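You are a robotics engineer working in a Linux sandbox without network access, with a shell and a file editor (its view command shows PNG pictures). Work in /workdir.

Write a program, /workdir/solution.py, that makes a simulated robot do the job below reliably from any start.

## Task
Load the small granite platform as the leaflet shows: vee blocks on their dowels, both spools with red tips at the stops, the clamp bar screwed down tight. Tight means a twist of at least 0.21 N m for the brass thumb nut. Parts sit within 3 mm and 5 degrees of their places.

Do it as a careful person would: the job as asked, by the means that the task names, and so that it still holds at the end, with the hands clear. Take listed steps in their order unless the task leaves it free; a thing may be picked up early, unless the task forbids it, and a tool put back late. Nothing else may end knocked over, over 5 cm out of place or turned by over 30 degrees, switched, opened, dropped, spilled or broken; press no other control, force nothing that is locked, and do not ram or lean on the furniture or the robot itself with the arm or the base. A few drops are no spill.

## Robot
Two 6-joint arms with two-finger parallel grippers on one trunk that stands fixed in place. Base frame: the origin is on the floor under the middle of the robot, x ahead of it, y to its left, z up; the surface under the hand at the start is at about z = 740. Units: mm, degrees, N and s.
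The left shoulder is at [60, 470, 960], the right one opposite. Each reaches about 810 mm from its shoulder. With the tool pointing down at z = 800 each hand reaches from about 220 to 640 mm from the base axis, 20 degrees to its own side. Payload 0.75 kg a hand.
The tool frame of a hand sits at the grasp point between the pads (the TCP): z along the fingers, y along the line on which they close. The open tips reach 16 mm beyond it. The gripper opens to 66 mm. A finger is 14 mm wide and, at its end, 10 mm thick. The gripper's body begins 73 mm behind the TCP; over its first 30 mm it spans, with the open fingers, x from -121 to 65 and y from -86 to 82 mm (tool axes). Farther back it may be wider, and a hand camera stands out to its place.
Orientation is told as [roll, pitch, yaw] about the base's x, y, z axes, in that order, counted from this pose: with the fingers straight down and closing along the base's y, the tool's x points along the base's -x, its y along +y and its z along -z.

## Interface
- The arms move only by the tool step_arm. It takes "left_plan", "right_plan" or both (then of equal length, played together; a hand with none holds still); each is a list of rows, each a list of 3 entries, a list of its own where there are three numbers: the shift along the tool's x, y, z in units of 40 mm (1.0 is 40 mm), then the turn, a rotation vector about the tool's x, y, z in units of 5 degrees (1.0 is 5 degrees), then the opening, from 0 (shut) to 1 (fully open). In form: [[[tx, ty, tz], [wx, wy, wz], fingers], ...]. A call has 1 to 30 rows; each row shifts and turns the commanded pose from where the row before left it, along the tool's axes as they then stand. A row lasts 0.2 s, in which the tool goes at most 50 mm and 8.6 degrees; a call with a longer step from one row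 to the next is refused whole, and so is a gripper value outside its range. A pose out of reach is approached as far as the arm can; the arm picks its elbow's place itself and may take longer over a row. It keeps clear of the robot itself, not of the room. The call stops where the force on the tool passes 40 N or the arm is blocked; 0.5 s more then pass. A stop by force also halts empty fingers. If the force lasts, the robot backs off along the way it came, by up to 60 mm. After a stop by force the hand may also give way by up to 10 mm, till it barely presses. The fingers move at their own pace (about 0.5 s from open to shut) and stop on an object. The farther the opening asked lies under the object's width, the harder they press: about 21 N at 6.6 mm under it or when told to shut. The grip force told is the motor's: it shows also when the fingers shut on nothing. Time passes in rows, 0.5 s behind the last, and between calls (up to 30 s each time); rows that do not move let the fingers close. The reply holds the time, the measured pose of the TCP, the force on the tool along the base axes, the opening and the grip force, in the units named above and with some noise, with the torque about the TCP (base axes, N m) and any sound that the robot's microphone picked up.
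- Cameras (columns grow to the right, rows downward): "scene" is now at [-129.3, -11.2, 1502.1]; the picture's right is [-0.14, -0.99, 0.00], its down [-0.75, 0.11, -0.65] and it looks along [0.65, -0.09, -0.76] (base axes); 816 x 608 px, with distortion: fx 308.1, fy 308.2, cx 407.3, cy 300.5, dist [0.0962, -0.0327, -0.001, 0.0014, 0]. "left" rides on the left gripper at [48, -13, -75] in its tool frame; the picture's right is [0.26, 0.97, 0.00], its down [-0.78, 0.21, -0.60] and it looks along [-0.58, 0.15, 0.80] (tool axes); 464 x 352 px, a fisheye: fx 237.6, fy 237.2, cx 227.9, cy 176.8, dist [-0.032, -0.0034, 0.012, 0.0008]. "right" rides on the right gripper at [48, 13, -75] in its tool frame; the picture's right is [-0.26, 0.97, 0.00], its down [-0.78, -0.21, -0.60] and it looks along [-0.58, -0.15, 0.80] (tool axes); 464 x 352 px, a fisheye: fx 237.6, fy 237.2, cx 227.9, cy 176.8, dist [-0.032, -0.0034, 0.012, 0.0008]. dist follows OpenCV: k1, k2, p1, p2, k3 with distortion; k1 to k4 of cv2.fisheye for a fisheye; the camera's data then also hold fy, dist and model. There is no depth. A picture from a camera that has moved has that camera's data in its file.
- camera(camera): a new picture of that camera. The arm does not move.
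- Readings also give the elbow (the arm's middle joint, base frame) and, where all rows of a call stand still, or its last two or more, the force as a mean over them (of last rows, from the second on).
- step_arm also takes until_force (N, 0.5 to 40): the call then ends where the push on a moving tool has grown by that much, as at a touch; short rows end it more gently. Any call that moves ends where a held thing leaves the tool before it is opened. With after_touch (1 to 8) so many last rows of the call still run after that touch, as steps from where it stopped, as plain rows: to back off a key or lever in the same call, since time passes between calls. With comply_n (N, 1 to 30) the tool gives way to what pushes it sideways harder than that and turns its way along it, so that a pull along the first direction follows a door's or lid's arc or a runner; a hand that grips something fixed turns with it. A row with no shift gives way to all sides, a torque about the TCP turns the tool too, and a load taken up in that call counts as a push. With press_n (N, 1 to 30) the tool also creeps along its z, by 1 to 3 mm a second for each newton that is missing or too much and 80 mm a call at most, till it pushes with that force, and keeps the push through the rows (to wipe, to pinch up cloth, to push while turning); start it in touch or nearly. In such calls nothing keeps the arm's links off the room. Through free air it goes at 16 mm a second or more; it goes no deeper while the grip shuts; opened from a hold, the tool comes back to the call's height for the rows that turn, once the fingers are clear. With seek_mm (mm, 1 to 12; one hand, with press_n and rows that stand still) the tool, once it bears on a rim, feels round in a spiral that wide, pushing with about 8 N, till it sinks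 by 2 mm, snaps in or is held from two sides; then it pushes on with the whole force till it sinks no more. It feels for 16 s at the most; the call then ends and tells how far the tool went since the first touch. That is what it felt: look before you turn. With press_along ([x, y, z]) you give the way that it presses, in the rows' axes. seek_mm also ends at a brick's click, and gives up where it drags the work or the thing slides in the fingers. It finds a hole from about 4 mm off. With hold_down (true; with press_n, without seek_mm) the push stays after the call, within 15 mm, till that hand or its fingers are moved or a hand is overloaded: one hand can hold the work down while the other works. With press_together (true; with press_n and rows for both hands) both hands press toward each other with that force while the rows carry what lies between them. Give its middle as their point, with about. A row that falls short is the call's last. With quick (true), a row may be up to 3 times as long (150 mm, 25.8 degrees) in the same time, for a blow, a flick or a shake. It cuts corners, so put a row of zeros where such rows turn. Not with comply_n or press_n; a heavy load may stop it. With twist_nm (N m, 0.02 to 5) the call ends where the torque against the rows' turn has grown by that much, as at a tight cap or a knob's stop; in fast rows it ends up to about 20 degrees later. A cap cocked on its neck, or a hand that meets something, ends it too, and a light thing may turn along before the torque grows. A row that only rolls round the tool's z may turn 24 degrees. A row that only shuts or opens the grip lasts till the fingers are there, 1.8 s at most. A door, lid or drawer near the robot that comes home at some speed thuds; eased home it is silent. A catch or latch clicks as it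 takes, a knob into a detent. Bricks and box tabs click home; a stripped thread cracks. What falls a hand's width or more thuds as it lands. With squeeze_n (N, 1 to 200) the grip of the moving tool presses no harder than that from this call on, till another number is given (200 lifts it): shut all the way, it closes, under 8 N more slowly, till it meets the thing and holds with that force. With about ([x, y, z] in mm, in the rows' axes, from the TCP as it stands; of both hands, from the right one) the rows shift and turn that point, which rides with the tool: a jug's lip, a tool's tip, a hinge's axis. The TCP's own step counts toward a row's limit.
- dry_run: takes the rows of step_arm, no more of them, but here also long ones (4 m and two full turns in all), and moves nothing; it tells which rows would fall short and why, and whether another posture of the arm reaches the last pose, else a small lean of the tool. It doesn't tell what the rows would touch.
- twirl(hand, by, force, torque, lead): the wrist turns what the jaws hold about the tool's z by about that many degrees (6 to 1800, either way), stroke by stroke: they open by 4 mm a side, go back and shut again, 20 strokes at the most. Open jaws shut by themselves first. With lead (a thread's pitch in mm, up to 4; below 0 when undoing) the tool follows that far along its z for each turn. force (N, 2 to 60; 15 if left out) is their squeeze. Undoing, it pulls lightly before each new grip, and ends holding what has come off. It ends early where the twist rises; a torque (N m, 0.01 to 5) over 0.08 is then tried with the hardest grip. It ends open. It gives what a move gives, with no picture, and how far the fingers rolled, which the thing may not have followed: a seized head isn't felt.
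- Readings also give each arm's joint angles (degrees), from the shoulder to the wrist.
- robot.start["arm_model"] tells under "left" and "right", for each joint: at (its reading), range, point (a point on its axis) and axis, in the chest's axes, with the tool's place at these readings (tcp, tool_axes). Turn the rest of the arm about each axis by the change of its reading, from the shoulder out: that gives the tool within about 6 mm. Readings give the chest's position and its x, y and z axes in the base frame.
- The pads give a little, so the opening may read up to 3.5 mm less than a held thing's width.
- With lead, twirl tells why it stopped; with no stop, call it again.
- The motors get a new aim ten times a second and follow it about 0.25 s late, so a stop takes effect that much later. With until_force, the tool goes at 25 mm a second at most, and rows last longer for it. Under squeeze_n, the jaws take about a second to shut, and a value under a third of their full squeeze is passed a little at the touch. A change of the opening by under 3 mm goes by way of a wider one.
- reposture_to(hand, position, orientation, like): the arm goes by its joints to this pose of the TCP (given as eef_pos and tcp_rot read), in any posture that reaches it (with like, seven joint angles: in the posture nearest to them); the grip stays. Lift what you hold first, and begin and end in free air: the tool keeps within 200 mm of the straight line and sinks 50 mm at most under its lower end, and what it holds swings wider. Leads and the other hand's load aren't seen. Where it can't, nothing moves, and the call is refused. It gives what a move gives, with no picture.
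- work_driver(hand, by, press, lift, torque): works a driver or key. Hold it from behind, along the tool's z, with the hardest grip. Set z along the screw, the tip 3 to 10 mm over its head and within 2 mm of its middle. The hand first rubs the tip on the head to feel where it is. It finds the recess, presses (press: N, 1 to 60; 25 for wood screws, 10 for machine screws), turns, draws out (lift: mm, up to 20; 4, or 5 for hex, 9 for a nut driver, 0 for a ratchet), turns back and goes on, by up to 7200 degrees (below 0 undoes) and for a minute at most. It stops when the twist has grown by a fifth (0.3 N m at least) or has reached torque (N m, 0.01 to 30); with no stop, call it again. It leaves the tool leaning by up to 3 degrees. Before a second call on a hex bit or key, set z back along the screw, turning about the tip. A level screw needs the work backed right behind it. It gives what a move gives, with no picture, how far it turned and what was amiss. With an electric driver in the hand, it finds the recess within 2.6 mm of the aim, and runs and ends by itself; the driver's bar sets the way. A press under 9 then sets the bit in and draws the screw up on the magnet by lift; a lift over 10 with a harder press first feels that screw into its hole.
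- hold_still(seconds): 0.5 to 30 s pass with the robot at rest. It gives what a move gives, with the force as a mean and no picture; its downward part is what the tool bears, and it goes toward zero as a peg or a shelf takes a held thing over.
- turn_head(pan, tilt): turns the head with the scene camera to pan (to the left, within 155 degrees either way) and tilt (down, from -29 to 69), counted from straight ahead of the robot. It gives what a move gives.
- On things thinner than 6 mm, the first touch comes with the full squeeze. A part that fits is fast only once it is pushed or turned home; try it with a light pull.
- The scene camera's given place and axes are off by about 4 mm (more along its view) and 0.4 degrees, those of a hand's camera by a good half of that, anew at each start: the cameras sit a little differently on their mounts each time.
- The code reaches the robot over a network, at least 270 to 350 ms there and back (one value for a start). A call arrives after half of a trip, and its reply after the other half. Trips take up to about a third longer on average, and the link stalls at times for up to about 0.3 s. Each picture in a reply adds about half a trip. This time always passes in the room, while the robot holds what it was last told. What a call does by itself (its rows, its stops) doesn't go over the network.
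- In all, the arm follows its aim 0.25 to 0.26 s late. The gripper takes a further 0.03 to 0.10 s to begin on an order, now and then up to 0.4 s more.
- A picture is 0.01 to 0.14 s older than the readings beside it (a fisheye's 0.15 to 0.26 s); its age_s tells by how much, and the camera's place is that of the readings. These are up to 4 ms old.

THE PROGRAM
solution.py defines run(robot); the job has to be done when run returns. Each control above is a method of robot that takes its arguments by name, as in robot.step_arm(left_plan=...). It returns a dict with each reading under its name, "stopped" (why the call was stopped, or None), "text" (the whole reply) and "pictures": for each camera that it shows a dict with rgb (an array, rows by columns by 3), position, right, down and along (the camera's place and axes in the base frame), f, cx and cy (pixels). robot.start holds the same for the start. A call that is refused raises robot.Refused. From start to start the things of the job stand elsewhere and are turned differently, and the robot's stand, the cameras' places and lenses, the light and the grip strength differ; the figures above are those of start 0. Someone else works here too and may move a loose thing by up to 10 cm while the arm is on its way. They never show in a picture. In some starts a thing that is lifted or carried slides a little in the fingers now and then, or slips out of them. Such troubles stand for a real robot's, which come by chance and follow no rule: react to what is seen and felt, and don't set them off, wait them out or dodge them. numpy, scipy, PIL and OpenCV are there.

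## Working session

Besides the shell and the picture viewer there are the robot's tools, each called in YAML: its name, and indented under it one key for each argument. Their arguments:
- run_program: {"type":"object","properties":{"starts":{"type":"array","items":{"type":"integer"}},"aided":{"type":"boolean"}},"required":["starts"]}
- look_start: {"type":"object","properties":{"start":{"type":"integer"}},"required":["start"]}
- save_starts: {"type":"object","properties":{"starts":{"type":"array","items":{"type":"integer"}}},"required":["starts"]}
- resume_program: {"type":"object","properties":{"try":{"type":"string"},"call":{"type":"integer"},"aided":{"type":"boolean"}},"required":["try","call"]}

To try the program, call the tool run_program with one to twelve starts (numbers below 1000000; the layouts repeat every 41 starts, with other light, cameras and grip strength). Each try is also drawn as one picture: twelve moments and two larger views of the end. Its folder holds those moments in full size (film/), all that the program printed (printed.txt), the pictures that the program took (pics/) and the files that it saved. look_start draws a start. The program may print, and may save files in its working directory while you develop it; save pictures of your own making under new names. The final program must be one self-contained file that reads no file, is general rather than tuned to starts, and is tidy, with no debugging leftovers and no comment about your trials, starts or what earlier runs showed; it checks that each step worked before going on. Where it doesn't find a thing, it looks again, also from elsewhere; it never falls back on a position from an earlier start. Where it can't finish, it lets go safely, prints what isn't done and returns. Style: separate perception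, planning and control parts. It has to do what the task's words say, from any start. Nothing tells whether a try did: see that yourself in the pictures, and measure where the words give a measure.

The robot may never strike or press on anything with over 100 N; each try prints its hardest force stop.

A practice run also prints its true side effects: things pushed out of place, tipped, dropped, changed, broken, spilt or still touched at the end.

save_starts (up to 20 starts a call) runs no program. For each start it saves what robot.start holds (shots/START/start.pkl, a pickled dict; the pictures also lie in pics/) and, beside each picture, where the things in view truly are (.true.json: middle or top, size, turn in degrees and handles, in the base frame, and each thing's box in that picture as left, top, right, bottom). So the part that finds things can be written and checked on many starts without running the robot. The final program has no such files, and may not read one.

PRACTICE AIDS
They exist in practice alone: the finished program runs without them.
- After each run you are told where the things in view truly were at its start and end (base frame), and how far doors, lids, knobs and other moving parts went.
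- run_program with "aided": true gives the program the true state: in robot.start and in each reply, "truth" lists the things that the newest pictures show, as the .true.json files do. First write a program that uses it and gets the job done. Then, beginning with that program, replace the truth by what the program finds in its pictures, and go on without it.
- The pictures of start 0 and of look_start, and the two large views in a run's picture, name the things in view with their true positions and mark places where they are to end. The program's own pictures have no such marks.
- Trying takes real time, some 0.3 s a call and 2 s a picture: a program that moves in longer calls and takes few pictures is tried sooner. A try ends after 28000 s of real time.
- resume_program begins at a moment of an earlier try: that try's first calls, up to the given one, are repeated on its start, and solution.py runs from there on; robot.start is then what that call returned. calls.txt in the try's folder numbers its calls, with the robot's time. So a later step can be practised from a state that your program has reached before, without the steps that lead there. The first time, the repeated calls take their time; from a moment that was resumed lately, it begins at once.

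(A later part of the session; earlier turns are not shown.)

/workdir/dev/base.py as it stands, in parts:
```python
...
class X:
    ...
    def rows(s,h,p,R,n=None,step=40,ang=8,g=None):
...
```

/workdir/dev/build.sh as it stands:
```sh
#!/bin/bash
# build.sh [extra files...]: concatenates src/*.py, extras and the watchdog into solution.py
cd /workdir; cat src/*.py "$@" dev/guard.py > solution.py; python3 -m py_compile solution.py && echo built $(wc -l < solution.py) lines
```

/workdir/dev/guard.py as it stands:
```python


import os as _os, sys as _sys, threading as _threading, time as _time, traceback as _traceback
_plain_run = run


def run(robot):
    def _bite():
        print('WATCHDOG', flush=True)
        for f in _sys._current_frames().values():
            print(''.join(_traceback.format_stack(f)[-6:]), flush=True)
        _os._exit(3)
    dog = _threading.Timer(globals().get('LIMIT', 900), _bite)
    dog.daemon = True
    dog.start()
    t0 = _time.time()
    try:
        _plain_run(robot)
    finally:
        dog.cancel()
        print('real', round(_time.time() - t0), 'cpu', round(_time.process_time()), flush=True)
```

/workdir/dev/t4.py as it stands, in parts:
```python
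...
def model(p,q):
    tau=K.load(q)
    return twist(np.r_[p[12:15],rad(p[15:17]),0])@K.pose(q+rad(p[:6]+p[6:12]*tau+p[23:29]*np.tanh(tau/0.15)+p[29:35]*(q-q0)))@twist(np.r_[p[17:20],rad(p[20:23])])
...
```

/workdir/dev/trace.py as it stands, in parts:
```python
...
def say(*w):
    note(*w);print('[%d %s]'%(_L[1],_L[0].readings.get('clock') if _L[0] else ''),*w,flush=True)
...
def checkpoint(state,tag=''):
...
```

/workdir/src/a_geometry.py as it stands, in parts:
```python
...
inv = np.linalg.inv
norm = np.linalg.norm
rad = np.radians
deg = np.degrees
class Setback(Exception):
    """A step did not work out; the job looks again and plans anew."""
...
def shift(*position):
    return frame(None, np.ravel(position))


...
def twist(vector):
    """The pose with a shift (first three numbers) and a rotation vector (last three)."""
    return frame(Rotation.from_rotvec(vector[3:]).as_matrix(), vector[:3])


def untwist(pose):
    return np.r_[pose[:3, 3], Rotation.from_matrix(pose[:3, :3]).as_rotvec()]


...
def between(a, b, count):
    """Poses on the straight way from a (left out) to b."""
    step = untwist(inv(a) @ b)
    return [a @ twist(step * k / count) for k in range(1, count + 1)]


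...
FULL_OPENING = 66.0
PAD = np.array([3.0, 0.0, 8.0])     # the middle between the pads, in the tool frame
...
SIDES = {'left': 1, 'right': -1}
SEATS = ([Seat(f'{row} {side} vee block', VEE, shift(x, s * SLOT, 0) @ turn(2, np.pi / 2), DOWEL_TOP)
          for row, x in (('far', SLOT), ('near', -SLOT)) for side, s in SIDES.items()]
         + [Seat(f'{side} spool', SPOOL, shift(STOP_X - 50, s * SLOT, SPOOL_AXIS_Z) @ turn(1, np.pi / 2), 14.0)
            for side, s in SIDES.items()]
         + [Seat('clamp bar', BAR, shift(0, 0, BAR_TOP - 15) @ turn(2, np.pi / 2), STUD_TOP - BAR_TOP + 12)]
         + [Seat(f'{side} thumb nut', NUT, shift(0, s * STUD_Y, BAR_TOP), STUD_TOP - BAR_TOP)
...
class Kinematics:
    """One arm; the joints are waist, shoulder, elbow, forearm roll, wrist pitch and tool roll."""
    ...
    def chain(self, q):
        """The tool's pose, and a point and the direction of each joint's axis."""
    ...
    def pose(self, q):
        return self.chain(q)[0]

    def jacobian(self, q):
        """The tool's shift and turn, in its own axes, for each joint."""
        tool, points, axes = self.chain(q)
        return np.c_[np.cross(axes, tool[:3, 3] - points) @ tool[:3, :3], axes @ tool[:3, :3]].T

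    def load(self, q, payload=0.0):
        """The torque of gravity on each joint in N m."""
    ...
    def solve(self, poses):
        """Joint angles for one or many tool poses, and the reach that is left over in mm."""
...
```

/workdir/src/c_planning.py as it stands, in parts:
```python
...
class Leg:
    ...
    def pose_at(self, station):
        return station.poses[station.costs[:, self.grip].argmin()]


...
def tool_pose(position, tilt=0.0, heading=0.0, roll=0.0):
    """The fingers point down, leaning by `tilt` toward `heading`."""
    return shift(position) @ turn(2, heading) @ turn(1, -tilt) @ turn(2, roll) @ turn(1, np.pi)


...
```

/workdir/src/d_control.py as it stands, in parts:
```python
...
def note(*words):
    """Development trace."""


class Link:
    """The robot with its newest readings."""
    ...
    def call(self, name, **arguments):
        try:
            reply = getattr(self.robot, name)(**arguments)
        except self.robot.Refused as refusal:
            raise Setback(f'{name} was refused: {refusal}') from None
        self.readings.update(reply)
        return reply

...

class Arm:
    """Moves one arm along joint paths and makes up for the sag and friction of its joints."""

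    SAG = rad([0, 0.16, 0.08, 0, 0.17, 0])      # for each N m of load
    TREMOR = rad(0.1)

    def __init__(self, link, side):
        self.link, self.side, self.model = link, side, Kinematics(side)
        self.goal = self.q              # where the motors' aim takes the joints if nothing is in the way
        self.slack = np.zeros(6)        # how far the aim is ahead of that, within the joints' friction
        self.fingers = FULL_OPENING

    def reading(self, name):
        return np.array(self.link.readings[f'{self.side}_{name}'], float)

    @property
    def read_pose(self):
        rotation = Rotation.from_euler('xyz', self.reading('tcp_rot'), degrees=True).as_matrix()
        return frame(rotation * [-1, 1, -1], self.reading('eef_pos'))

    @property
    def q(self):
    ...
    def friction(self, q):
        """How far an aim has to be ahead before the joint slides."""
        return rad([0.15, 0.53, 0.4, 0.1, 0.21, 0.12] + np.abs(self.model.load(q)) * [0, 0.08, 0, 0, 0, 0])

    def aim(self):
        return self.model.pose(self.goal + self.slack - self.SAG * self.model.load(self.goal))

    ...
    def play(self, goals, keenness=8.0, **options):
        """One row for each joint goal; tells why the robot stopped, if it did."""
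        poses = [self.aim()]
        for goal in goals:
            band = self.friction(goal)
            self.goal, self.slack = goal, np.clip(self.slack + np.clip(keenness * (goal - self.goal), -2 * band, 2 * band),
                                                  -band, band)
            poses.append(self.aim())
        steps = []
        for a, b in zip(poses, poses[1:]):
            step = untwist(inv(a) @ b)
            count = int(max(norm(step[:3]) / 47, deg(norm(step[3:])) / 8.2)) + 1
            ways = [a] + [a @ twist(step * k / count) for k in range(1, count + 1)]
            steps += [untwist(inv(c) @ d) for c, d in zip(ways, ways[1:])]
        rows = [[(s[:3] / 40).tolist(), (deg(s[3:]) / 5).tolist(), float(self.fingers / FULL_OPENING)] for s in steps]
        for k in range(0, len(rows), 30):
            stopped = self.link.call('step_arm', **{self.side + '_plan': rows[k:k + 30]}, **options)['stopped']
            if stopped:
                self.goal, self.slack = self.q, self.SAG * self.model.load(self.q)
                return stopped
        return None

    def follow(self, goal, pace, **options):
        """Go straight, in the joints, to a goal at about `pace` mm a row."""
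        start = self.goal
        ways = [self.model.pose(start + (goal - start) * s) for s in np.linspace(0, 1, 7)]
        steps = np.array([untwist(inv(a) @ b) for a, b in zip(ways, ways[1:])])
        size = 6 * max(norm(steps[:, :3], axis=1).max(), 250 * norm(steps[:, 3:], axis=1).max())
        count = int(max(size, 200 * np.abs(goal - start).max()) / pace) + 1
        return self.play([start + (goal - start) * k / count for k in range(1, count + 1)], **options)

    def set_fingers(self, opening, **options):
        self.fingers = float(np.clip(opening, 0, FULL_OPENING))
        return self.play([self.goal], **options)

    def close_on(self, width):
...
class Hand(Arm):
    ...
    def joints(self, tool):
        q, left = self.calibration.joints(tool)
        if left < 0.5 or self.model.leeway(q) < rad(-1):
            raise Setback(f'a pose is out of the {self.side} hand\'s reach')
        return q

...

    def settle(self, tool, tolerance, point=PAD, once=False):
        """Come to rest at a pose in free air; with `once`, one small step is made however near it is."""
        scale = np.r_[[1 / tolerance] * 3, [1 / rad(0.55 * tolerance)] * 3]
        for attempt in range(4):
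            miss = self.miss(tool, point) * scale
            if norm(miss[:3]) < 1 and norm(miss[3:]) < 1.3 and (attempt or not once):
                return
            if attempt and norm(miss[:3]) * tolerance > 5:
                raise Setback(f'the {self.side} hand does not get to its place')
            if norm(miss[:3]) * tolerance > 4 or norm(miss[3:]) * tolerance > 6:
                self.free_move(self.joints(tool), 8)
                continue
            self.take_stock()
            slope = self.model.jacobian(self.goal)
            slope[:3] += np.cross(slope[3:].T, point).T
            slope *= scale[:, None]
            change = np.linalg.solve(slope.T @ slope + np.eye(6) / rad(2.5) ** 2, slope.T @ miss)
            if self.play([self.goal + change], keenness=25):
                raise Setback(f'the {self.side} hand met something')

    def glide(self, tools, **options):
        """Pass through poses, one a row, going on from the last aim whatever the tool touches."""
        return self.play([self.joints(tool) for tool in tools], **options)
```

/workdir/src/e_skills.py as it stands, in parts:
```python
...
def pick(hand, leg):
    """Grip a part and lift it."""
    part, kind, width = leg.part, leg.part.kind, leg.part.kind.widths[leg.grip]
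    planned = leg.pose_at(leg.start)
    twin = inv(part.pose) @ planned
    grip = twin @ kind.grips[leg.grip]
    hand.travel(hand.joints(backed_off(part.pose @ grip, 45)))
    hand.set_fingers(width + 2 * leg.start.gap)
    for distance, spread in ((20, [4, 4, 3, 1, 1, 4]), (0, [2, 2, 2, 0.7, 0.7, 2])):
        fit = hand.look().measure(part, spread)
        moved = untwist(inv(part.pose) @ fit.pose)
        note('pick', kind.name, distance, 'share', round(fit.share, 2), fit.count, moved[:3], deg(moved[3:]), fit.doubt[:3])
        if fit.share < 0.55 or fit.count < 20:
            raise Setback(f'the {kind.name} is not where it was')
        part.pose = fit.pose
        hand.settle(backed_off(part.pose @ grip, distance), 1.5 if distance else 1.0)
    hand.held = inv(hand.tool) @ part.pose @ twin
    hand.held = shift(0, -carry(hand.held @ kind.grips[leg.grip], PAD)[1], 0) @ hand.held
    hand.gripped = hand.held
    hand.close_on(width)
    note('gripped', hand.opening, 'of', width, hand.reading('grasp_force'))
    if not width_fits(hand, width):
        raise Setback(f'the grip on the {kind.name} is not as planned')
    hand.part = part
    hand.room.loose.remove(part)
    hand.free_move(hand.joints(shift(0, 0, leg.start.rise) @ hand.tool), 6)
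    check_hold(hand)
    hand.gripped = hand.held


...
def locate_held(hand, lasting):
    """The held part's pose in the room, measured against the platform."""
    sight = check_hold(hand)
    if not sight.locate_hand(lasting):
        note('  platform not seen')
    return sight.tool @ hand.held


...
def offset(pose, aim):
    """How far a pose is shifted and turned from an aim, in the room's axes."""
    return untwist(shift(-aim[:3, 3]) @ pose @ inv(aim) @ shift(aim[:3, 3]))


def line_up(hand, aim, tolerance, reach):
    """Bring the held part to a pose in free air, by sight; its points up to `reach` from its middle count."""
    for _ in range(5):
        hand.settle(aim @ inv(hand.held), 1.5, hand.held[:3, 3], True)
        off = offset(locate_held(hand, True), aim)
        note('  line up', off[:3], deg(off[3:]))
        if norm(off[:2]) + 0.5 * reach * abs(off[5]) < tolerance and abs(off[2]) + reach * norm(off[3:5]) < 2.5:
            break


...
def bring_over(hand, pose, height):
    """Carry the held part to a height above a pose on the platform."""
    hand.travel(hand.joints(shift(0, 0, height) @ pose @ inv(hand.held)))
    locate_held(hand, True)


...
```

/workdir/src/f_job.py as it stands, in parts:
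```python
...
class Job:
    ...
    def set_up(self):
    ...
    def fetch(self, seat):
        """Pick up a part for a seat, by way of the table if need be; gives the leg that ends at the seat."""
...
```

```bash
cd /workdir; sed -n '/^\[29 /,$p' runs/013_start1/log.txt | cut -c1-150 | sed 's/step_arm //; s/   */ /g; s/T \[.*\] o/o/' | tail -48; echo; sed -n '/^\[82 /,$p' runs/013_start17/log.txt | cut -c1-150 | sed 's/step_arm //; s/   */ /g; s/T \[.*\] o/o/'; grep -c " at 8" runs/013*/log.txt; grep -h " at 8" runs/013*/log.txt | cut -c1-100
```

```text
[29 68.6] . left 1 [668. 381.8 773.7] F [-9.8 -0.9 3. ] o 49.2 0.0 
[30 70.4] . left 3 [668.7 381.3 773.4] F [-10.2 -0.9 3.2] o 34.8 30.0 
[30 70.4] gripped 34.8 of 36.1 30.0
[30 70.4] stock [-0.07, 0.21, -0.49, 0.32, 0.25, -0.65]
[31 71.9] . left 3 [667.4 381.5 784.6] F [11.1 0.8 -6.9] o 34.8 29.8 
[32 71.9] held 34.8 moved [ 0. -0. -2.1] [-0.7 -0.1 0. ] F [11.1 0.8 -6.9]
[32 71.9] stock [0.02, 0.2, 0.45, -0.48, -0.38, 0.8]
[33 77.9] . left 8 [667.1 380.8 917.4] F [-0.7 0.3 -5.8] o 34.8 30.0 
[33 77.9] stock [-0.01, 0.51, -0.69, 0.11, 0.51, -0.04]
[34 81.9] . left 16 [624.9 8.2 919.2] F [-7.2 5.8 -0.7] o 34.8 29.5 
[34 81.9] stock [0.14, 2.27, -5.14, 0.28, 2.92, -0.08]
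[35 83.4] . left 3 [626.3 6.3 865.6] F [-1.1 0.8 0.8] o 34.8 29.7 
[36 83.4] held 34.8 moved [-0.2 -0.1 0.6] [ 0.4 0.3 -0.1] F [-1.1 0.8 0.8]
[36 83.4] stock [0.11, -1.09, 3.0, -0.16, -1.47, 0.19]
[37 88.8] . left 2 [629.9 5.8 859.5] F [-12.3 10.4 -0.7] o 34.8 29.3 
[37 88.8] stock [0.16, -0.25, 0.08, 0.15, 0.05, -0.3]
[38 89.8] . left 1 [629.2 3.8 858.5] F [-5.9 4.9 0.8] o 34.8 29.1 
[38 89.8] stock [0.03, -0.0, -0.11, 0.0, -0.18, -0.09]
[39 90.8] . left 1 [627.9 3.8 854.4] F [-1.1 0.7 -0.5] o 34.8 29.7 
[39 90.8] stock [-0.01, 0.08, 0.35, -0.13, -0.41, 0.19]
[40 91.8] . left 1 [629.4 2.4 863.3] F [-3.9 2. -4.9] o 34.8 29.7 
[41 91.8] held 34.8 moved [-0. 0.2 0.1] [-0.6 0.6 -2. ] F [-3.9 2. -4.9]
[41 91.8] line up [ 1.2 -2.5 7.7] [-0.7 0.6 1.7]
[41 91.8] stock [-0.08, 0.14, -1.3, 0.14, 0.73, -0.04]
[42 97.4] . left 2 [627. 4.7 853.6] F [ 17.1 -13.6 -3.1] o 34.7 28.6 
[42 97.4] stock [-0.2, 0.1, 0.34, 0.9, -0.05, -1.0]
[43 98.4] . left 1 [626.1 3.5 854.3] F [ 5.5 -4.6 -5.2] o 34.7 28.7 
[43 98.4] stock [-0.11, 0.02, 0.42, -0.34, -0.1, 0.34]
[44 99.5] . left 1 [627.5 4.1 857.5] F [ 7.9 -6.7 -5.1] o 34.7 28.6 
[45 99.5] held 34.7 moved [-0. -0.1 0.1] [-0.6 -0.7 0. ] F [ 7.9 -6.7 -5.1]
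[45 99.5] line up [-0.7 -0.7 1.1] [-0.3 -0.9 0.4]
[45 99.5] stock [-0.07, -0.28, 0.58, -0.02, -0.38, -0.01]
[46 104.7] . left 1 [625.9 5.6 853.6] F [ 7.6 -5.6 -0.2] o 34.7 28.9 

[82 150.2] . left 8 [460. 352.3 921. ] F [-0.3 0.4 -5.8] o 35.9 21.4 
[82 150.2] stock [0.04, 0.11, -0.18, 0.04, 0.2, -0.09]
[83 157.1] . left 30 [548.8 116.5 886.7] F [-10.6 7.4 -2.3] o 35.7 21.3 
[84 160.6] . left 12 [525.6 -20.5 914. ] F [-10.3 11.1 -2.3] o 35.7 21.6 
[84 160.6] stock [-0.05, 0.39, -0.78, -0.2, 0.58, 0.22]
[85 162.1] . left 3 [526.8 -17.4 867. ] F [ 2.2 -2.5 1.8] o 35.7 21.0 
[86 162.1] held 35.7 moved [-0.6 0.4 2.3] [-0.9 2. 3.7] F [ 2.2 -2.5 1.8]
[86 162.1] stock [0.27, 0.15, -0.28, -0.87, 0.43, 0.97]
[87 164.5] . left 3 [523.8 -17.9 854.6] F [-10.3 13.1 -1.3] o 35.7 21.1 
[87 164.5] stock [-0.2, -0.52, 1.44, 0.72, -1.06, -0.96]
[88 165.6] . left 1 [525.5 -17.9 856.9] F [-10.1 12.2 -1.6] o 35.7 20.7 
[89 165.6] held 35.7 moved [ 0.5 -0.3 -1.2] [-0. -0.2 0.3] F [-10.1 12.2 -1.6]
[89 165.6] line up [-0.1 -0.2 1.5] [-0.1 -0.3 -0.2]
[89 165.6] stock [-0.02, -0.12, 0.09, 0.09, -0.05, -0.01]
[90 168.6] . left 6 [527.3 -18.7 850. ] F [ 1.4 -2.9 5. ] o 35.9 20.9 
[91 168.6] held 35.9 moved [ 0.4 -0.3 -0.8] [ 0.1 -1.3 0. ] F [ 1.4 -2.9 5. ]
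[91 168.6] at 8.0 [ 0.9 -0.4 12.9] [0.2 1. 0.3] [ 1.4 -2.9 5. ]
[92 170.5] . left 1 [525.8 -18.4 852.8] F [ 12.1 -12.9 -3.9] o 35.8 21.1 
[92 170.5] stock [-0.02, 0.09, 0.18, 0.22, -0.07, -0.33]
[93 171.6] . left 1 [525.7 -22.2 860.1] F [ 0.2 -0.3 -4.9] o 35.8 21.0 
runs/013_start0/log.txt:5
runs/013_start1/log.txt:0
runs/013_start17/log.txt:2
runs/013_start18/log.txt:19
runs/013_start2/log.txt:7
[44 92.2]   at 8.0 [ 1.  -0.1  9.5] [ 0.9 -0.3 -0.2] [-2.7 -2.7  2.7]
[79 150.4]   at 8.0 [-0.5 -0.2  8.9] [-0.2  0.5 -0. ] [-2.6 -1.8  1.3]
[119 213.1]   at 8.0 [-0.3  0.6 12.5] [-0.2 -0.4 -0.5] [ 0.9 -4.6  3.8]
[140 235.6]   at 8.0 [-0.3  0.8 11.1] [ 0.2 -0.   0. ] [-4.7  8.4 -0.5]
[198 346.0]   at 8.0 [ 0.5 -0.4  9.9] [ 0.3 -0.4  0.2] [-2.3 -3.2  1.5]
[62 112.6]   at 8.0 [-0.4  0.   5.8] [-0.1 -0.1 -0.1] [ 2.3 -2.9  2.4]
[91 168.6]   at 8.0 [ 0.9 -0.4 12.9] [0.2 1.  0.3] [ 1.4 -2.9  5. ]
[55 105.9]   at 8.0 [ 0.7 -0.8 13.1] [-0.  -0.6  0.1] [-9.5  8.9  6.7]
[64 116.4]   at 8.0 [ 1.5 -2.  14. ] [-0.3 -0.9 -0.4] [ 4.  -4.5 11.3]
[69 122.5]   at 8.0 [ 2.7 -2.6 14.1] [-0.5 -0.6  0. ] [ 1.9 -3.7  6.5]
[74 128.8]   at 8.0 [ 1.1 -2.4 14.1] [-0.6 -0.6  0.1] [ 1.7 -2.9  4.7]
[79 134.8]   at 8.0 [ 1.8 -2.4 14. ] [-0.4 -0.5 -0.1] [-2.   1.3  2.9]
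[86 142.9]   at 8.0 [-0.1 -1.2 10. ] [-0.2 -0.3 -0.2] [ 3.  -3.2  0.7]
[116 203.5]   at 8.0 [ 0.2 -2.9 13.9] [-0.1 -0.1 -0. ] [ 4.1 -3.7  5.2]
[134 223.6]   at 8.0 [ 0.2 -2.  13.7] [-0.3 -0.3 -0.3] [0.  0.4 3.1]
[146 237.5]   at 8.0 [-0.6 -1.4 13.5] [-0.  -0.2  0.1] [ 1.1 -0.3  2.5]
[165 258.9]   at 8.0 [-1.2 -0.1  8.7] [ 0.1  0.4 -0. ] [ 1.7 -2.8  1.8]
[199 322.9]   at 8.0 [-0.2 -2.2 13.6] [-0.2 -0.5 -0. ] [ 0.1 -1.3  9. ]
[209 334.3]   at 8.0 [ 0.5 -0.6 13. ] [-0.   0.1 -0.1] [-6.9  7.1  6.3]
[214 340.4]   at 8.0 [-0.2 -2.4 13.8] [-0.3 -0.1 -0.1] [-1.2  0.8  7.3]
[230 358.8]   at 8.0 [ 0.  -0.7 13.6] [-0.  -0.1 -0.1] [ 5.8 -6.4 14. ]
[241 371.4]   at 8.0 [ 2.1 -2.5 13.8] [-0.4 -0.3 -0. ] [ 6.2 -7.6 12.4]
[251 383.4]   at 8.0 [ 0.1 -1.3 12.4] [-0.2  0.1  0.1] [-9.7 11.1  2.4]
[273 407.3]   at 8.0 [ 1.6 -2.4 13.7] [-0.4 -0.2  0.2] [-0.6 -0.9  9.4]
[288 423.4]   at 8.0 [ 0.  -0.3 12.4] [ 0.2  0.1 -0.1] [ 0.6  0.9 13. ]
[294 430.8]   at 8.0 [-0.3 -0.2 13.1] [-0.3 -0.   0.2] [-6.   4.   3.8]
[44 97.7]   at 8.0 [ 0.5 -0.3  8.5] [-0.4 -0.3  0.2] [ 3.2 -2.7  1.5]
[74 170.7]   at 8.0 [ 1.2 -0.4  5.3] [-0.4 -1.1 -0.5] [-8.1 10.9  0. ]
[112 234.1]   at 8.0 [ 1.3 -1.7 13.8] [-0.2 -0.1  0.2] [-3.2  2.2  6.5]
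[140 265.2]   at 8.0 [-0.2 -2.2 13.8] [-0.2 -0.2  0. ] [-8.9  7.9  8.3]
[145 271.6]   at 8.0 [-0.3 -2.5 13.7] [-0.2 -0.4 -0.1] [ 2.2 -5.3 12.9]
[152 279.9]   at 8.0 [-1.3  0.   7.5] [0.3 0.2 0.1] [ 2. -2.  2.]
[189 340.2]   at 8.0 [ 0.2 -1.7  7.9] [-0.2  0.3  0. ] [ 0.7 -2.5  2.2]
```

```bash
cd /workdir; cat > dev/x5.py <<'EOF'

LIMIT=500
def run(robot):
    link=Link(robot);arms=[Arm(link,s) for s in SIDES];data=[]
    C=[a.aim() for a in arms]
    def rec(tag):
        data.append((tag,[dict(C=c.copy(),P=a.read_pose,G=a.goal.copy(),S=a.slack.copy(),F=a.reading('ft_force')) for a,c in zip(arms,C)]))
    def go(qs,n,relax=0):
        plans={}
        for i,(a,q) in enumerate(zip(arms,qs)):
            q0=a.goal;rows=[]
            for k in range(1,n+1+relax):
                g=q0+(q-q0)*min(k/n,1);band=a.friction(g)
                a.slack=np.clip(a.slack+25*(g-a.goal),-band,band)*(k<n+relax or not relax);a.goal=g
                P=a.aim();s=untwist(inv(C[i])@P);C[i]=P
                rows.append([(s[:3]/40).tolist(),(deg(s[3:])/5).tolist(),1.0])
            plans[a.side+'_plan']=rows
        r=link.call('step_arm',**plans)
        if r['stopped']: say(r['stopped'])
    for span in (500,560,585,597):
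        qs=[]
        for a in arms:
            d=np.array([np.cos(.6),-np.sin(.6)*SIDES[a.side],0]);T=tool_pose([0,0,0],rad(35),-.35*SIDES[a.side],0.3)
            w=a.model.shoulder+d*np.sqrt(span**2-130**2)+[0,0,130];T=shift(w+199.7*T[:3,2])@T;qs.append(a.model.solve(T)[0])
        go(qs,18 if span==500 else 5);rec(('long',span))
        for k in range(8): link.call('hold_still',seconds=0.5);rec(('edge',span))
        go(qs,1,1);rec(('relax',span))
        for k in range(8): link.call('hold_still',seconds=0.5);rec(('centre',span))
        for relax in (0,2):
            for d in ((2,0,0),(0,2,0),(0,0,-3),(-2,0,0),(0,-2,0),(0,0,3),(0,0,0)):
                go([a.model.solve(shift(d)@a.model.pose(q))[0] for a,q in zip(arms,qs)],1,relax);rec(('step%d'%relax,span))
    _pickle.dump(data,open('data.pkl','wb'))
EOF
dev/build.sh dev/trace.py dev/x5.py
cat > dev/t13.py <<'EOF'
exec(open('/workdir/dev/lib.py').read())
np.set_printoptions(precision=1)
for f in sys.argv[1:]:
  data=pickle.load(open(f,'rb'))
  for i,side in enumerate(SIDES):
    m=Kinematics(side);d=np.array([np.cos(.6),-np.sin(.6)*SIDES[side],0]);A=np.array([d,np.cross([0,0,1],d),[0,0,1]])
    groups={}
    for tag,rec in data:
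        r=rec[i];G=m.pose(r['G']);o=offset(r['P'],G);groups.setdefault(tag,[]).append(np.r_[A@o[:3],deg(A@o[3:]),deg(m.solve(r['P'])[0]-r['G'])])
    for tag,v in groups.items():
        v=np.array(v)
        if len(v)>1: print(side,tag,'mean',v.mean(0)[:3],'sd',v.std(0)[:3],(v.std(0)[3:6]*10),'joints sd',v.std(0)[6:]*10)
    if i==0 and f==sys.argv[1]:
        for t in ('edge','centre'): print(np.array(groups[t,585]).T[[0,1,2,6,7,8,10]].round(2)*[[1],[1],[1],[10],[10],[10],[10]])
EOF
```

```text
built 1673 lines
```

run_program:
  starts: [18]

```text
start 18: the program ran to its end; ended at 178 s after 128 calls; force stops 0; side effects: none; picture: runs/014_start18/film.png
truly, at the start (base frame, mm): blue vee block middle [364.0, 433.0, 755.0], turned 118.0 degrees; blue vee block middle [322.0, 217.0, 755.0], turned -14.0 degrees; blue vee block middle [558.0, 233.0, 755.0], turned -164.0 degrees; blue vee block middle [438.0, 298.0, 755.0], turned -169.0 degrees; red-tipped spool middle [338.0, 135.0, 803.0], turned -89.0 degrees; red-tipped spool middle [339.0, 65.0, 803.0], turned -89.0 degrees; orange clamp bar middle [351.0, -220.0, 747.0], turned 126.0 degrees; brass thumb nut middle [469.0, -185.0, 748.0], turned -55.0 degrees; brass thumb nut middle [343.0, -365.0, 748.0], turned -176.0 degrees; twin spool pallet middle [338.0, 100.0, 757.0], turned -89.0 degrees
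truly, at the end (base frame, mm): blue vee block middle [364.0, 433.0, 755.0], turned 118.0 degrees; blue vee block middle [322.0, 217.0, 755.0], turned -14.0 degrees; blue vee block middle [558.0, 233.0, 755.0], turned -164.0 degrees; blue vee block middle [438.0, 298.0, 755.0], turned -169.0 degrees; red-tipped spool middle [338.0, 135.0, 803.0], turned -89.0 degrees; red-tipped spool middle [339.0, 65.0, 803.0], turned -89.0 degrees; orange clamp bar middle [351.0, -220.0, 747.0], turned 126.0 degrees; brass thumb nut middle [469.0, -185.0, 748.0], turned -55.0 degrees; brass thumb nut middle [343.0, -365.0, 748.0], turned -176.0 degrees; leaflet middle [768.0, -92.0, 873.0], turned -93.0 degrees; twin spool pallet middle [338.0, 100.0, 757.0], turned -89.0 degrees
real 167 cpu 1
```

```bash
cd /workdir; python3 dev/t13.py runs/014_start18/data.pkl
```

```text
left ('edge', 500) mean [ 0.7 -1.  -1.2] sd [0.3 0.2 0.1] [0.3 0.4 0.3] joints sd [0.3 0.5 0.7 0.8 0.4 0.9]
left ('centre', 500) mean [ 0.7 -0.8 -1.8] sd [0.2 0.3 0.1] [0.  0.  0.3] joints sd [0.3 0.3 0.8 0.4 0.5 0.7]
left ('step0', 500) mean [-0.5 -0.1 -3.6] sd [0.9 0.6 1.8] [1.4 3.  1.2] joints sd [1.3 2.1 2.6 3.4 2.1 3.9]
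left ('step2', 500) mean [-1.2  0.5 -5.4] sd [0.5 0.6 1.4] [0.5 1.7 1. ] joints sd [0.7 2.  1.8 2.1 2.1 2.8]
left ('edge', 560) mean [-0.6 -1.2 -4.3] sd [0.5 0.1 0.2] [0.3 0.5 0.4] joints sd [0.2 1.  1.6 0.5 0.5 0.5]
left ('centre', 560) mean [-0.1 -0.7 -4.4] sd [0.1 0.1 0.1] [0.3 0.2 0.4] joints sd [0.1 0.3 0.6 0.5 0.4 0.6]
left ('step0', 560) mean [-0.6 -0.1 -7.2] sd [0.6 0.6 2.2] [1.5 1.6 1.3] joints sd [0.9 2.2 3.4 2.7 2.7 2.8]
left ('step2', 560) mean [-0.4  0.3 -4.9] sd [0.5 0.4 1.7] [0.5 1.9 0.9] joints sd [0.3 2.5 3.  0.7 1.8 0.9]
left ('edge', 585) mean [-0.3 -0.7 -3.3] sd [0.2 0.1 0.1] [0.2 0.3 0. ] joints sd [0.1 0.4 0.7 0.2 0.3 0.1]
left ('centre', 585) mean [ 0.3 -0.1 -0.9] sd [0.2 0.1 0.2] [0.2 0.4 0. ] joints sd [0.1 0.4 1.  0.3 0.5 0.2]
left ('step0', 585) mean [-1.2  0.9 -4.3] sd [0.3 0.5 1.8] [0.6 2.3 1.7] joints sd [0.6 2.2 3.7 1.7 3.3 3.3]
left ('step2', 585) mean [-0.5  0.9 -2.5] sd [0.5 0.7 3.5] [0.5 2.4 1.4] joints sd [0.6 2.8 2.7 1.3 2.3 2. ]
left ('edge', 597) mean [-0.3  1.4 -3.7] sd [0.2 0.2 0.2] [0.3 0.2 0.3] joints sd [0.1 0.6 1.4 0.5 0.8 0.3]
left ('centre', 597) mean [-1.1  0.1 -5.1] sd [0.1 0.1 0.1] [0. 0. 0.] joints sd [0.1 0.5 1.  0.  0.5 0.1]
left ('step0', 597) mean [-0.3  0.3 -4.6] sd [0.4 1.  2.1] [1.1 1.6 1.4] joints sd [1.  3.3 8.1 1.8 6.  2. ]
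left ('step2', 597) mean [-0.3 -0.3 -5.4] sd [0.3 0.4 3.5] [0.7 1.9 1. ] joints sd [0.5 2.3 5.2 0.8 3.7 1.2]
[[-0.6 -0.5 -0.3 -0.3 -0.3 -0.2 -0.2 -0.1]
 [-0.8 -0.6 -0.7 -0.8 -0.8 -0.7 -0.7 -0.6]
 [-3.4 -3.2 -3.2 -3.1 -3.1 -3.2 -3.3 -3.5]
 [ 0.  -0.  -0.1 -0.2 -0.1 -0.1 -0.1 -0. ]
 [-0.5 -0.8 -0.3 -0.4 -0.1  0.2  0.2  0.6]
 [ 6.9  7.3  6.4  6.4  5.8  5.4  5.6  5.3]
 [-5.1 -6.1 -5.6 -5.5 -5.3 -5.2 -5.4 -5.4]]
[[-0.   0.1  0.1  0.3  0.4  0.4  0.4  0.4]
 [-0.2 -0.2 -0.2  0.  -0.1 -0.1 -0.  -0. ]
 [-1.3 -1.1 -1.  -1.  -0.9 -0.8 -0.7 -0.6]
 [-0.   0.  -0.2  0.  -0.  -0.   0.   0. ]
 [ 1.5  1.8  1.1  1.8  2.   2.   2.3  2.3]
 [-0.9 -1.8 -0.4 -1.7 -2.3 -2.4 -3.2 -3.4]
 [ 0.7  1.3 -0.2  0.4  0.8  0.9  1.4  1.6]]
right ('edge', 500) mean [-1.3 -1.9 -6.8] sd [0.4 0.1 1. ] [0.3 1.  0.2] joints sd [0.1 0.5 0.9 0.2 0.6 0.4]
right ('centre', 500) mean [-1.7 -0.7 -7.4] sd [0.2 0.2 0.6] [0.1 0.7 0.4] joints sd [0.2 0.5 0.4 0.4 0.5 0.7]
right ('step0', 500) mean [-1.8  0.  -3.6] sd [0.4 0.5 1.3] [0.9 1.7 0.7] joints sd [0.6 0.9 1.6 1.2 2.4 1.4]
right ('step2', 500) mean [-1.7 -0.5 -3.3] sd [0.5 0.8 0.6] [1.3 1.1 0.5] joints sd [0.6 1.1 1.8 1.9 1.3 1.1]
right ('edge', 560) mean [ 0.1 -1.8 -3.5] sd [0.3 0.2 0.2] [0. 0. 0.] joints sd [0.2 0.8 1.4 0.1 0.7 0.2]
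right ('centre', 560) mean [-1.  -0.8 -7.7] sd [0.1 0.1 0.6] [0.3 0.8 0.3] joints sd [0.2 0.6 0.7 0.8 0.7 0.8]
right ('step0', 560) mean [-1.4 -0.9 -4. ] sd [0.2 0.2 1. ] [1.2 1.1 0.5] joints sd [0.4 1.  0.9 1.8 0.9 1.3]
right ('step2', 560) mean [-0.9 -0.4 -3.4] sd [0.7 0.8 1.5] [0.7 1.6 0.9] joints sd [0.7 1.2 1.3 1.1 2.5 1. ]
right ('edge', 585) mean [-1.2 -0.7 -5.5] sd [0.2 0.1 0.1] [0.  0.4 0.5] joints sd [0.1 0.4 0.5 0.4 0.5 0.6]
right ('centre', 585) mean [-1.5 -0.6 -5.1] sd [0.1 0.1 0.4] [0. 0. 0.] joints sd [0.1 0.5 1.1 0.1 0.7 0.2]
right ('step0', 585) mean [-0.8 -0.3 -4.7] sd [0.5 0.5 1.5] [1.5 2.8 0.7] joints sd [0.3 2.7 5.3 2.5 4.6 1.7]
right ('step2', 585) mean [-0.3 -0.4 -3.2] sd [0.5 0.4 2.6] [0.9 1.8 0.5] joints sd [0.5 1.4 2.8 1.2 2.8 1. ]
right ('edge', 597) mean [-0.7 -0.1 -4.9] sd [0.2 0.  0.1] [0. 0. 0.] joints sd [0.  0.8 1.5 0.1 0.7 0.2]
right ('centre', 597) mean [-0.1 -0.2 -0.3] sd [0. 0. 0.] [0.  0.  0.5] joints sd [0.1 0.4 0.7 0.3 0.5 0.5]
right ('step0', 597) mean [-0.7 -0.4 -4.7] sd [0.4 0.4 1.3] [0.7 1.5 0.5] joints sd [0.6 1.7 3.5 1.3 2.1 1. ]
right ('step2', 597) mean [-0.9  0.5 -2.6] sd [1.  0.6 4. ] [0.4 2.6 1. ] joints sd [ 0.8  5.1 12.1  1.1  6.9  2.2]
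```

```bash
cd /workdir; python3 - <<'EOF'
s=open('src/d_control.py').read()
i=s.index("class Arm:");j=s.index("    def reading(")
s=s[:i]+'''class Arm:
    """Moves one arm along joint paths and makes up for the sag and friction of its joints."""

    SAG = rad([0, 0.19, 0.08, 0, 0.17, 0])          # for each N m of the arm's own weight
    GIVE = rad([1.0, 0.22, 0.25, 0.7, 1.2, 4.0])    # for each N m from outside

    def __init__(self, link, side):
        self.link, self.side, self.model = link, side, Kinematics(side)
        self.goal = self.q              # where the motors' aim takes the joints if nothing is in the way
        self.slack = np.zeros(6)        # how far the aim is ahead of that, within the joints' friction
        self.command = self.aim(self.goal, self.slack)
        self.fingers = FULL_OPENING

'''+s[j:]
i=s.index("    def aim(self)");j=s.index("    def follow(")
s=s[:i]+'''    def aim(self, goal, ahead):
        return self.model.pose(goal + ahead - self.SAG * self.model.load(goal))

    def bend(self, goal, push):
        """How far the joints give way when the tool pushes with a force, given in N along the base's axes."""
        tool, points, axes = self.model.chain(goal)
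        return self.GIVE * (np.cross(axes, tool[:3, 3] - points) @ push) / 1000

    def take_stock(self):
        """In free air: go on from the joints' readings, and put a part of what they are off down to the aim."""
        q = self.q
        off = untwist(inv(self.model.pose(self.goal)) @ self.read_pose)
        note('      stock', off[:3], deg(off[3:]), deg(q - self.goal))
        size = norm(off[:3]) / 5 + deg(norm(off[3:]))
        self.command = self.command @ twist(off * np.clip(0.2 + 0.3 * size, 0.35, 0.8))
        self.goal, self.slack = q, self.model.solve(self.command)[0] + self.SAG * self.model.load(q) - q

    def play(self, goals, keenness=8.0, pushes=None, shakes=None, **options):
        """One row for each joint goal; tells why the robot stopped, if it did.

        With `pushes` the tool is to push on what it touches at each goal. With `shakes` the aims of the joints
        beyond the shoulder go to that share of their friction, so that they give way to small forces.
        """
        steps = []
        for k, goal in enumerate(goals):
            band = self.friction(goal)
            self.slack = np.clip(self.slack + np.clip(keenness * (goal - self.goal), -2 * band, 2 * band), -band, band)
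            if shakes is not None:
                self.slack = band * np.where(np.arange(6) == 1, 1.0, shakes[k])
            a, b = self.command, self.aim(goal, self.slack + (0 if pushes is None else self.bend(goal, pushes[k])))
            self.goal, self.command, step = goal, b, untwist(inv(a) @ b)
            ways = [a] + between(a, b, int(max(norm(step[:3]) / 47, deg(norm(step[3:])) / 8.2)) + 1)
            steps += [untwist(inv(c) @ d) for c, d in zip(ways, ways[1:])]
        rows = [[(s[:3] / 40).tolist(), (deg(s[3:]) / 5).tolist(), float(self.fingers / FULL_OPENING)] for s in steps]
        for k in range(0, len(rows), 30):
            stopped = self.link.call('step_arm', **{self.side + '_plan': rows[k:k + 30]}, **options)['stopped']
            if stopped:
                self.start_afresh()
                return stopped
        return None

    def start_afresh(self):
        """After a stop the robot's aim is the pose that it reads."""
        self.goal, self.slack, self.command = self.q, self.SAG * self.model.load(self.q), self.read_pose

'''+s[j:]
s=s.replace('''        self.fingers = float(np.clip(opening, 0, FULL_OPENING))
        return self.play([self.goal], **options)
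''','''        self.fingers = float(np.clip(opening, 0, FULL_OPENING))
        self.link.call('step_arm', **{self.side + '_plan': [[[0, 0, 0], [0, 0, 0], self.fingers / FULL_OPENING]]}, **options)
''')
i=s.index("    def settle(");j=s.index("    def glide(")
s=s[:i]+'''    def nudge(self, tool, point=PAD):
        """One short step in free air toward a pose; what is right already is left as it is."""
        self.take_stock()
        miss = self.miss(tool, point)
        if norm(miss[:3]) > 5 or norm(miss[3:]) > rad(3):
            stopped = self.follow(self.joints(tool), 8)
        else:
            slope = self.model.jacobian(self.goal)
            slope[:3] += np.cross(slope[3:].T, point).T
            weigh = np.kron(np.eye(2), self.tool[:3, :3]) * np.r_[1, 1, 0.4, [1 / rad(0.6)] * 3][:, None]
            slope, miss = weigh @ slope, weigh @ miss
            change = np.linalg.solve(slope.T @ slope + np.eye(6) / rad(2.0) ** 2, slope.T @ miss)
            stopped = self.play([self.goal + change], keenness=25)
        if stopped:
            raise Setback(f'the {self.side} hand met something: {stopped}')

    def settle(self, tool, tolerance):
        """Come to rest at a pose in free air."""
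        for attempt in range(4):
            miss = self.miss(tool)
            miss, turned = self.tool[:3, :3] @ miss[:3] * [1, 1, 0.6], deg(norm(miss[3:]))
            if norm(miss) < tolerance and turned < tolerance:
                return
            if attempt > 1 and norm(miss) > 5:
                raise Setback(f'the {self.side} hand does not get to its place')
            self.nudge(tool)

'''+s[j:]
open('src/d_control.py','w').write(s)
e='src/e_skills.py';s=open(e).read()
s=s.replace("""    for _ in range(5):
        hand.settle(aim @ inv(hand.held), 1.5, hand.held[:3, 3], True)
""","""    for _ in range(5):
        hand.nudge(aim @ inv(hand.held), hand.held[:3, 3])
""").replace("abs(off[2]) + reach * norm(off[3:5]) < 2.5","abs(off[2]) + reach * norm(off[3:5]) < 3.5")
s=s.replace("1.5 if distance else 1.0)","2.0 if distance else 1.3)")
open(e,'w').write(s)
EOF
cat > dev/x6.py <<'EOF'

LIMIT=800
def run(robot):
    job=Job(robot);job.set_up();checkpoint(job,'set up')
    px=job.room.platform[0,3];seat=SEATS[0 if px>570 else 2 if job.room.platform[1,3]>0 else 1]
    leg=job.fetch(seat);hand=leg.hand;pose=leg.pose_at(leg.end);rise=14
    say(seat.name,hand.side,leg.grip//72,leg.grip%72*5,job.room.platform[:3,3])
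    bring_over(hand,pose,rise+18);checkpoint((job,leg),'over')
    down=np.array([0,0,-1.0]);res={}
    for n in range(16):
        line_up(hand,shift(0,0,rise+5)@pose,1.2,22);before=offset(hand.tool@hand.held,pose)
        hand.take_stock();S=n%4
        at=lambda x,y,z:hand.joints(shift(x,y,z)@pose@inv(hand.held))
        if S<3:
            F=(4,4,8)[S];goals=[at(0,0,z) for z in (17,15,13)];hand.play(goals)
            N=16;a=np.arange(N)*2*np.pi/8
            if S==1: hand.play([at(np.cos(t)*1.2,np.sin(t)*1.2,12.5) for t in a],25,pushes=[down*F*min(1,(k+1)/3) for k in range(N)])
            else: hand.play([at(0,0,12.5)]*N,pushes=[down*F*min(1,(k+1)/3) for k in range(N)],shakes=[np.array([1,1,1,1,1,1])*(1 if k%4<2 else -1)*np.array([1,1,1,1,(1 if k%8<4 else -1),1]) for k in range(N)])
        else:
            hand.play([at(0,0,z) for z in (17,15,13)])
            r=job.link.call('step_arm',**{hand.side+'_plan':[[[0,0,0],[0,0,0],0.0]]*2},press_n=8,seek_mm=3,press_along=(hand.read_pose[:3,:3].T@down).tolist())
            say('    seek:',r['stopped'],r['text'][:400] if n<8 else '')
            hand.start_afresh()
        local=hand.calibration.local;off=offset(locate_held(hand,False),pose);hand.calibration.local=local
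        say('S',S,'from',before[:3],'to',off[:3],deg(off[3:]),hand.reading('ft_force'));res.setdefault(S,[]).append(round(off[2],1))
        z0=off[2]
        hand.play([at(0,0,z) for z in np.linspace(z0+2,rise+9,6)])
        if S==3: hand.nudge(shift(0,0,rise+9)@pose@inv(hand.held))
    say(res)
EOF
dev/build.sh dev/trace.py dev/x6.py
```

```text
built 1692 lines
```

run_program:
  starts: [18,0,1]

```text
start 18: the program crashed; ended at 347 s after 199 calls; force stops 0; side effects: pf vee0 is still touched; picture: runs/015_start18/film.png
truly, at the start (base frame, mm): blue vee block middle [364.0, 433.0, 755.0], turned 118.0 degrees; blue vee block middle [322.0, 217.0, 755.0], turned -14.0 degrees; blue vee block middle [558.0, 233.0, 755.0], turned -164.0 degrees; blue vee block middle [438.0, 298.0, 755.0], turned -169.0 degrees; red-tipped spool middle [338.0, 135.0, 803.0], turned -89.0 degrees; red-tipped spool middle [339.0, 65.0, 803.0], turned -89.0 degrees; orange clamp bar middle [351.0, -220.0, 747.0], turned 126.0 degrees; brass thumb nut middle [469.0, -185.0, 748.0], turned -55.0 degrees; brass thumb nut middle [343.0, -365.0, 748.0], turned -176.0 degrees; twin spool pallet middle [338.0, 100.0, 757.0], turned -89.0 degrees
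truly, at the end (base frame, mm): blue vee block middle [457.0, 49.0, 837.0], turned -92.0 degrees; blue vee block middle [322.0, 217.0, 755.0], turned -14.0 degrees; blue vee block middle [558.0, 233.0, 755.0], turned -164.0 degrees; blue vee block middle [438.0, 298.0, 755.0], turned -169.0 degrees; red-tipped spool middle [338.0, 135.0, 803.0], turned -89.0 degrees; red-tipped spool middle [339.0, 65.0, 803.0], turned -89.0 degrees; orange clamp bar middle [351.0, -220.0, 747.0], turned 126.0 degrees; brass thumb nut middle [469.0, -185.0, 748.0], turned -55.0 degrees; brass thumb nut middle [343.0, -365.0, 748.0], turned -176.0 degrees; twin spool pallet middle [338.0, 100.0, 757.0], turned -89.0 degrees; leaflet middle [768.0, -92.0, 873.0], turned -93.0 degrees
18.5] to [ 0.5 -1.5 13.8] [ 0.   0.2 -0. ] [-2.4  4.2  8.1]
[126 216.2]     seek: stopped in row 2 (left hand): it sank and bears again, or is held from two sides; the commanded pose is now the measured one clock: 216.2
left_eef_pos: [455.0, 52.3, 844.5]
left_tcp_rot: [1.6, 4.5, -177.4]
left_ft_force: [-6.2, 6.1, -3.1]
left_mean force: [-3.74, 3.56, 8.38]
left_ft_torque: [-0.23, -0.25, -0.05]
left_opening: 31.5
left_grasp_force: 32.4
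left_joint angles: [47.4, 49.9, 0.0, 52.5, -2.6, 73.5, -129.5]
left_elbow: [241.0, 273.6, 1110.2]
right_eef_pos: [289.1, -430.8, 1009.8]
right_tcp_rot: [0.2, 0.0, 0.0]
r
[127 216.2] S 3 from [-0.9 -0.3 18.4] to [-0.5  0.   3.1] [-0.4  3.7  0.1] [-6.2  6.1 -3.1]
[134 230.2] S 0 from [-0.6  0.4 18.9] to [ 1.  -0.2 13.3] [-0.3 -0.2  0.4] [-3.9  5.1  6.5]
[142 243.2] S 1 from [-0.4  1.1 18. ] to [-0.5 -0.   7.1] [0.5 0.5 0.1] [-11.3  10.6  -1.3]
[150 256.1] S 2 from [-0.5  0.6 18. ] to [-0.5  0.4  3.3] [ 0.6  0.5 -0. ] [-3.5  5.7 -2.6]
[155 270.4]     seek: stopped in row 2 (left hand): it sank and bears again, or is held from two sides; the commanded pose is now the measured one 
[156 270.4] S 3 from [ 0.4  0.8 22.2] to [-0.1  0.4 -0. ] [-0.1 -1.6 -0. ] [-3.2  2.4 -0.9]
[171 294.1] S 0 from [-0.4 -0.4 18.6] to [ 0.6 -2.2 13.6] [ 0.  -0.1 -0.1] [-6.2  6.2  3. ]
[183 310.7] S 1 from [-0.9  1.2 17. ] to [-0.5  0.3  7.6] [ 0.5  0.7 -0. ] [-10.7  11.1  -1.1]
[191 323.4] S 2 from [-0.1  0.1 19.8] to [-0.5  0.4  3.2] [0.6 0.4 0. ] [-2.8  4.9 -1.4]
[196 338.6]     seek: stopped in row 2 (left hand): it sank and bears again, or is held from two sides; the commanded pose is now the measured one 
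[197 338.6] S 3 from [-0.1  0.3 19.8] to [-3.   1.4 -0.9] [1.4 4.2 1.1] [-5.1  4.2 -3.1]
real 449 cpu 46
Traceback (most recent call last):
  File "solution.py", line 1689, in run
    _plain_run(robot)
    ~~~~~~~~~~^^^^^^^
  File "solution.py", line 1670, in run
    if S==3: hand.nudge(shift(0,0,rise+9)@pose@inv(hand.held))
             ~~~~~~~~~~^^^^^^^^^^^^^^^^^^^^^^^^^^^^^^^^^^^^^^^
  File "solution.py", line 1348, in nudge
    raise Setback(f'the {self.side} hand met something: {stopped}')
<run_path>.Setback: the left hand met something: stopped in row 3 (left hand): the arm was blocked; the commanded pose is now the measured one

start 0: the program crashed; ended at 153 s after 66 calls; force stops 0; side effects: pf vee1 is still touched; picture: runs/015_start0/film.png
truly, at the start (base frame, mm): blue vee block middle [349.0, 316.0, 755.0], turned 57.0 degrees; blue vee block middle [305.0, 144.0, 755.0], turned 158.0 degrees; blue vee block middle [477.0, 176.0, 755.0], turned -23.0 degrees; blue vee block middle [378.0, 89.0, 755.0], turned 134.0 degrees; red-tipped spool middle [347.0, -19.0, 803.0], turned -115.0 degrees; red-tipped spool middle [318.0, -83.0, 803.0], turned -115.0 degrees; orange clamp bar middle [418.0, -339.0, 747.0], turned 81.0 degrees; brass thumb nut middle [282.0, -447.0, 748.0], turned 137.0 degrees; brass thumb nut middle [534.0, -240.0, 748.0], turned 51.0 degrees; twin spool pallet middle [332.0, -51.0, 757.0], turned -115.0 degrees
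truly, at the end (base frame, mm): blue vee block middle [349.0, 316.0, 755.0], turned 57.0 degrees; blue vee block middle [533.0, -78.0, 825.0], turned 90.0 degrees; blue vee block middle [477.0, 176.0, 755.0], turned -23.0 degrees; blue vee block middle [378.0, 89.0, 755.0], turned 134.0 degrees; red-tipped spool middle [347.0, -19.0, 803.0], turned -115.0 degrees; red-tipped spool middle [318.0, -83.0, 803.0], turned -115.0 degrees; orange clamp bar middle [418.0, -339.0, 747.0], turned 81.0 degrees; brass thumb nut middle [282.0, -447.0, 748.0], turned 137.0 degrees; brass thumb nut middle [534.0, -240.0, 748.0], turned 51.0 degrees; twin spool pallet middle [332.0, -51.0, 757.0], turned -115.0 degrees; leaflet middle [764.0, -32.0, 873.0], turned -99.0 degrees; new element middle [375.0, 730.0, 771.0], turned -90.0 degrees
[53 129.7] far right vee block right 0 350 [494.8 -36.9 808. ]
[66 152.3] S 0 from [ 1.1 -0.1 22.3] to [ 0.8 -0.3  1.9] [ 0.4 -3.2 -0.1] [6.2 6.9 4.3]
real 169 cpu 18
Traceback (most recent call last):
  File "solution.py", line 1689, in run
    _plain_run(robot)
    ~~~~~~~~~~^^^^^^^
  File "solution.py", line 1669, in run
    hand.play([at(0,0,z) for z in np.linspace(z0+2,rise+9,6)])
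               ~~^^^^^^^
  File "solution.py", line 1655, in <lambda>
    at=lambda x,y,z:hand.joints(shift(x,y,z)@pose@inv(hand.held))
                    ~~~~~~~~~~~^^^^^^^^^^^^^^^^^^^^^^^^^^^^^^^^^^
  File "solution.py", line 1298, in joints
    raise Setback(f'a pose is out of the {self.side} hand\'s reach')
<run_path>.Setback: a pose is out of the right hand's reach

start 1: the program crashed; ended at 69 s after 28 calls; force stops 0; side effects: pf vee2 is still touched; picture: runs/015_start1/film.png
truly, at the start (base frame, mm): blue vee block middle [371.0, 287.0, 755.0], turned 112.0 degrees; blue vee block middle [490.0, 155.0, 755.0], turned -44.0 degrees; blue vee block middle [670.0, 376.0, 755.0], turned -108.0 degrees; blue vee block middle [692.0, 226.0, 755.0], turned 153.0 degrees; red-tipped spool middle [388.0, 51.0, 803.0], turned -77.0 degrees; red-tipped spool middle [403.0, -17.0, 803.0], turned -77.0 degrees; orange clamp bar middle [505.0, -260.0, 747.0], turned 160.0 degrees; brass thumb nut middle [423.0, -421.0, 748.0], turned -14.0 degrees; brass thumb nut middle [487.0, -56.0, 748.0], turned 103.0 degrees; twin spool pallet middle [395.0, 17.0, 757.0], turned -77.0 degrees
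truly, at the end (base frame, mm): blue vee block middle [371.0, 287.0, 755.0], turned 112.0 degrees; blue vee block middle [490.0, 155.0, 755.0], turned -44.0 degrees; blue vee block middle [677.0, 368.0, 755.0], turned -57.0 degrees; blue vee block middle [692.0, 226.0, 755.0], turned 153.0 degrees; red-tipped spool middle [388.0, 51.0, 803.0], turned -77.0 degrees; red-tipped spool middle [403.0, -17.0, 803.0], turned -77.0 degrees; orange clamp bar middle [505.0, -260.0, 747.0], turned 160.0 degrees; brass thumb nut middle [423.0, -421.0, 748.0], turned -14.0 degrees; brass thumb nut middle [487.0, -56.0, 748.0], turned 103.0 degrees; new element middle [475.0, 730.0, 771.0], turned -90.0 degrees
real 80 cpu 11
Traceback (most recent call last):
  File "solution.py", line 1689, in run
    _plain_run(robot)
    ~~~~~~~~~~^^^^^^^
  File "solution.py", line 1648, in run
    leg=job.fetch(seat);hand=leg.hand;pose=leg.pose_at(leg.end);rise=14
  File "solution.py", line 1590, in fetch
    pick(hand, leg)
    ~~~~^^^^^^^^^^^
  File "solution.py", line 1423, in pick
    raise Setback(f'the grip on the {kind.name} is not as planned')
<run_path>.Setback: the grip on the vee block is not as planned
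```

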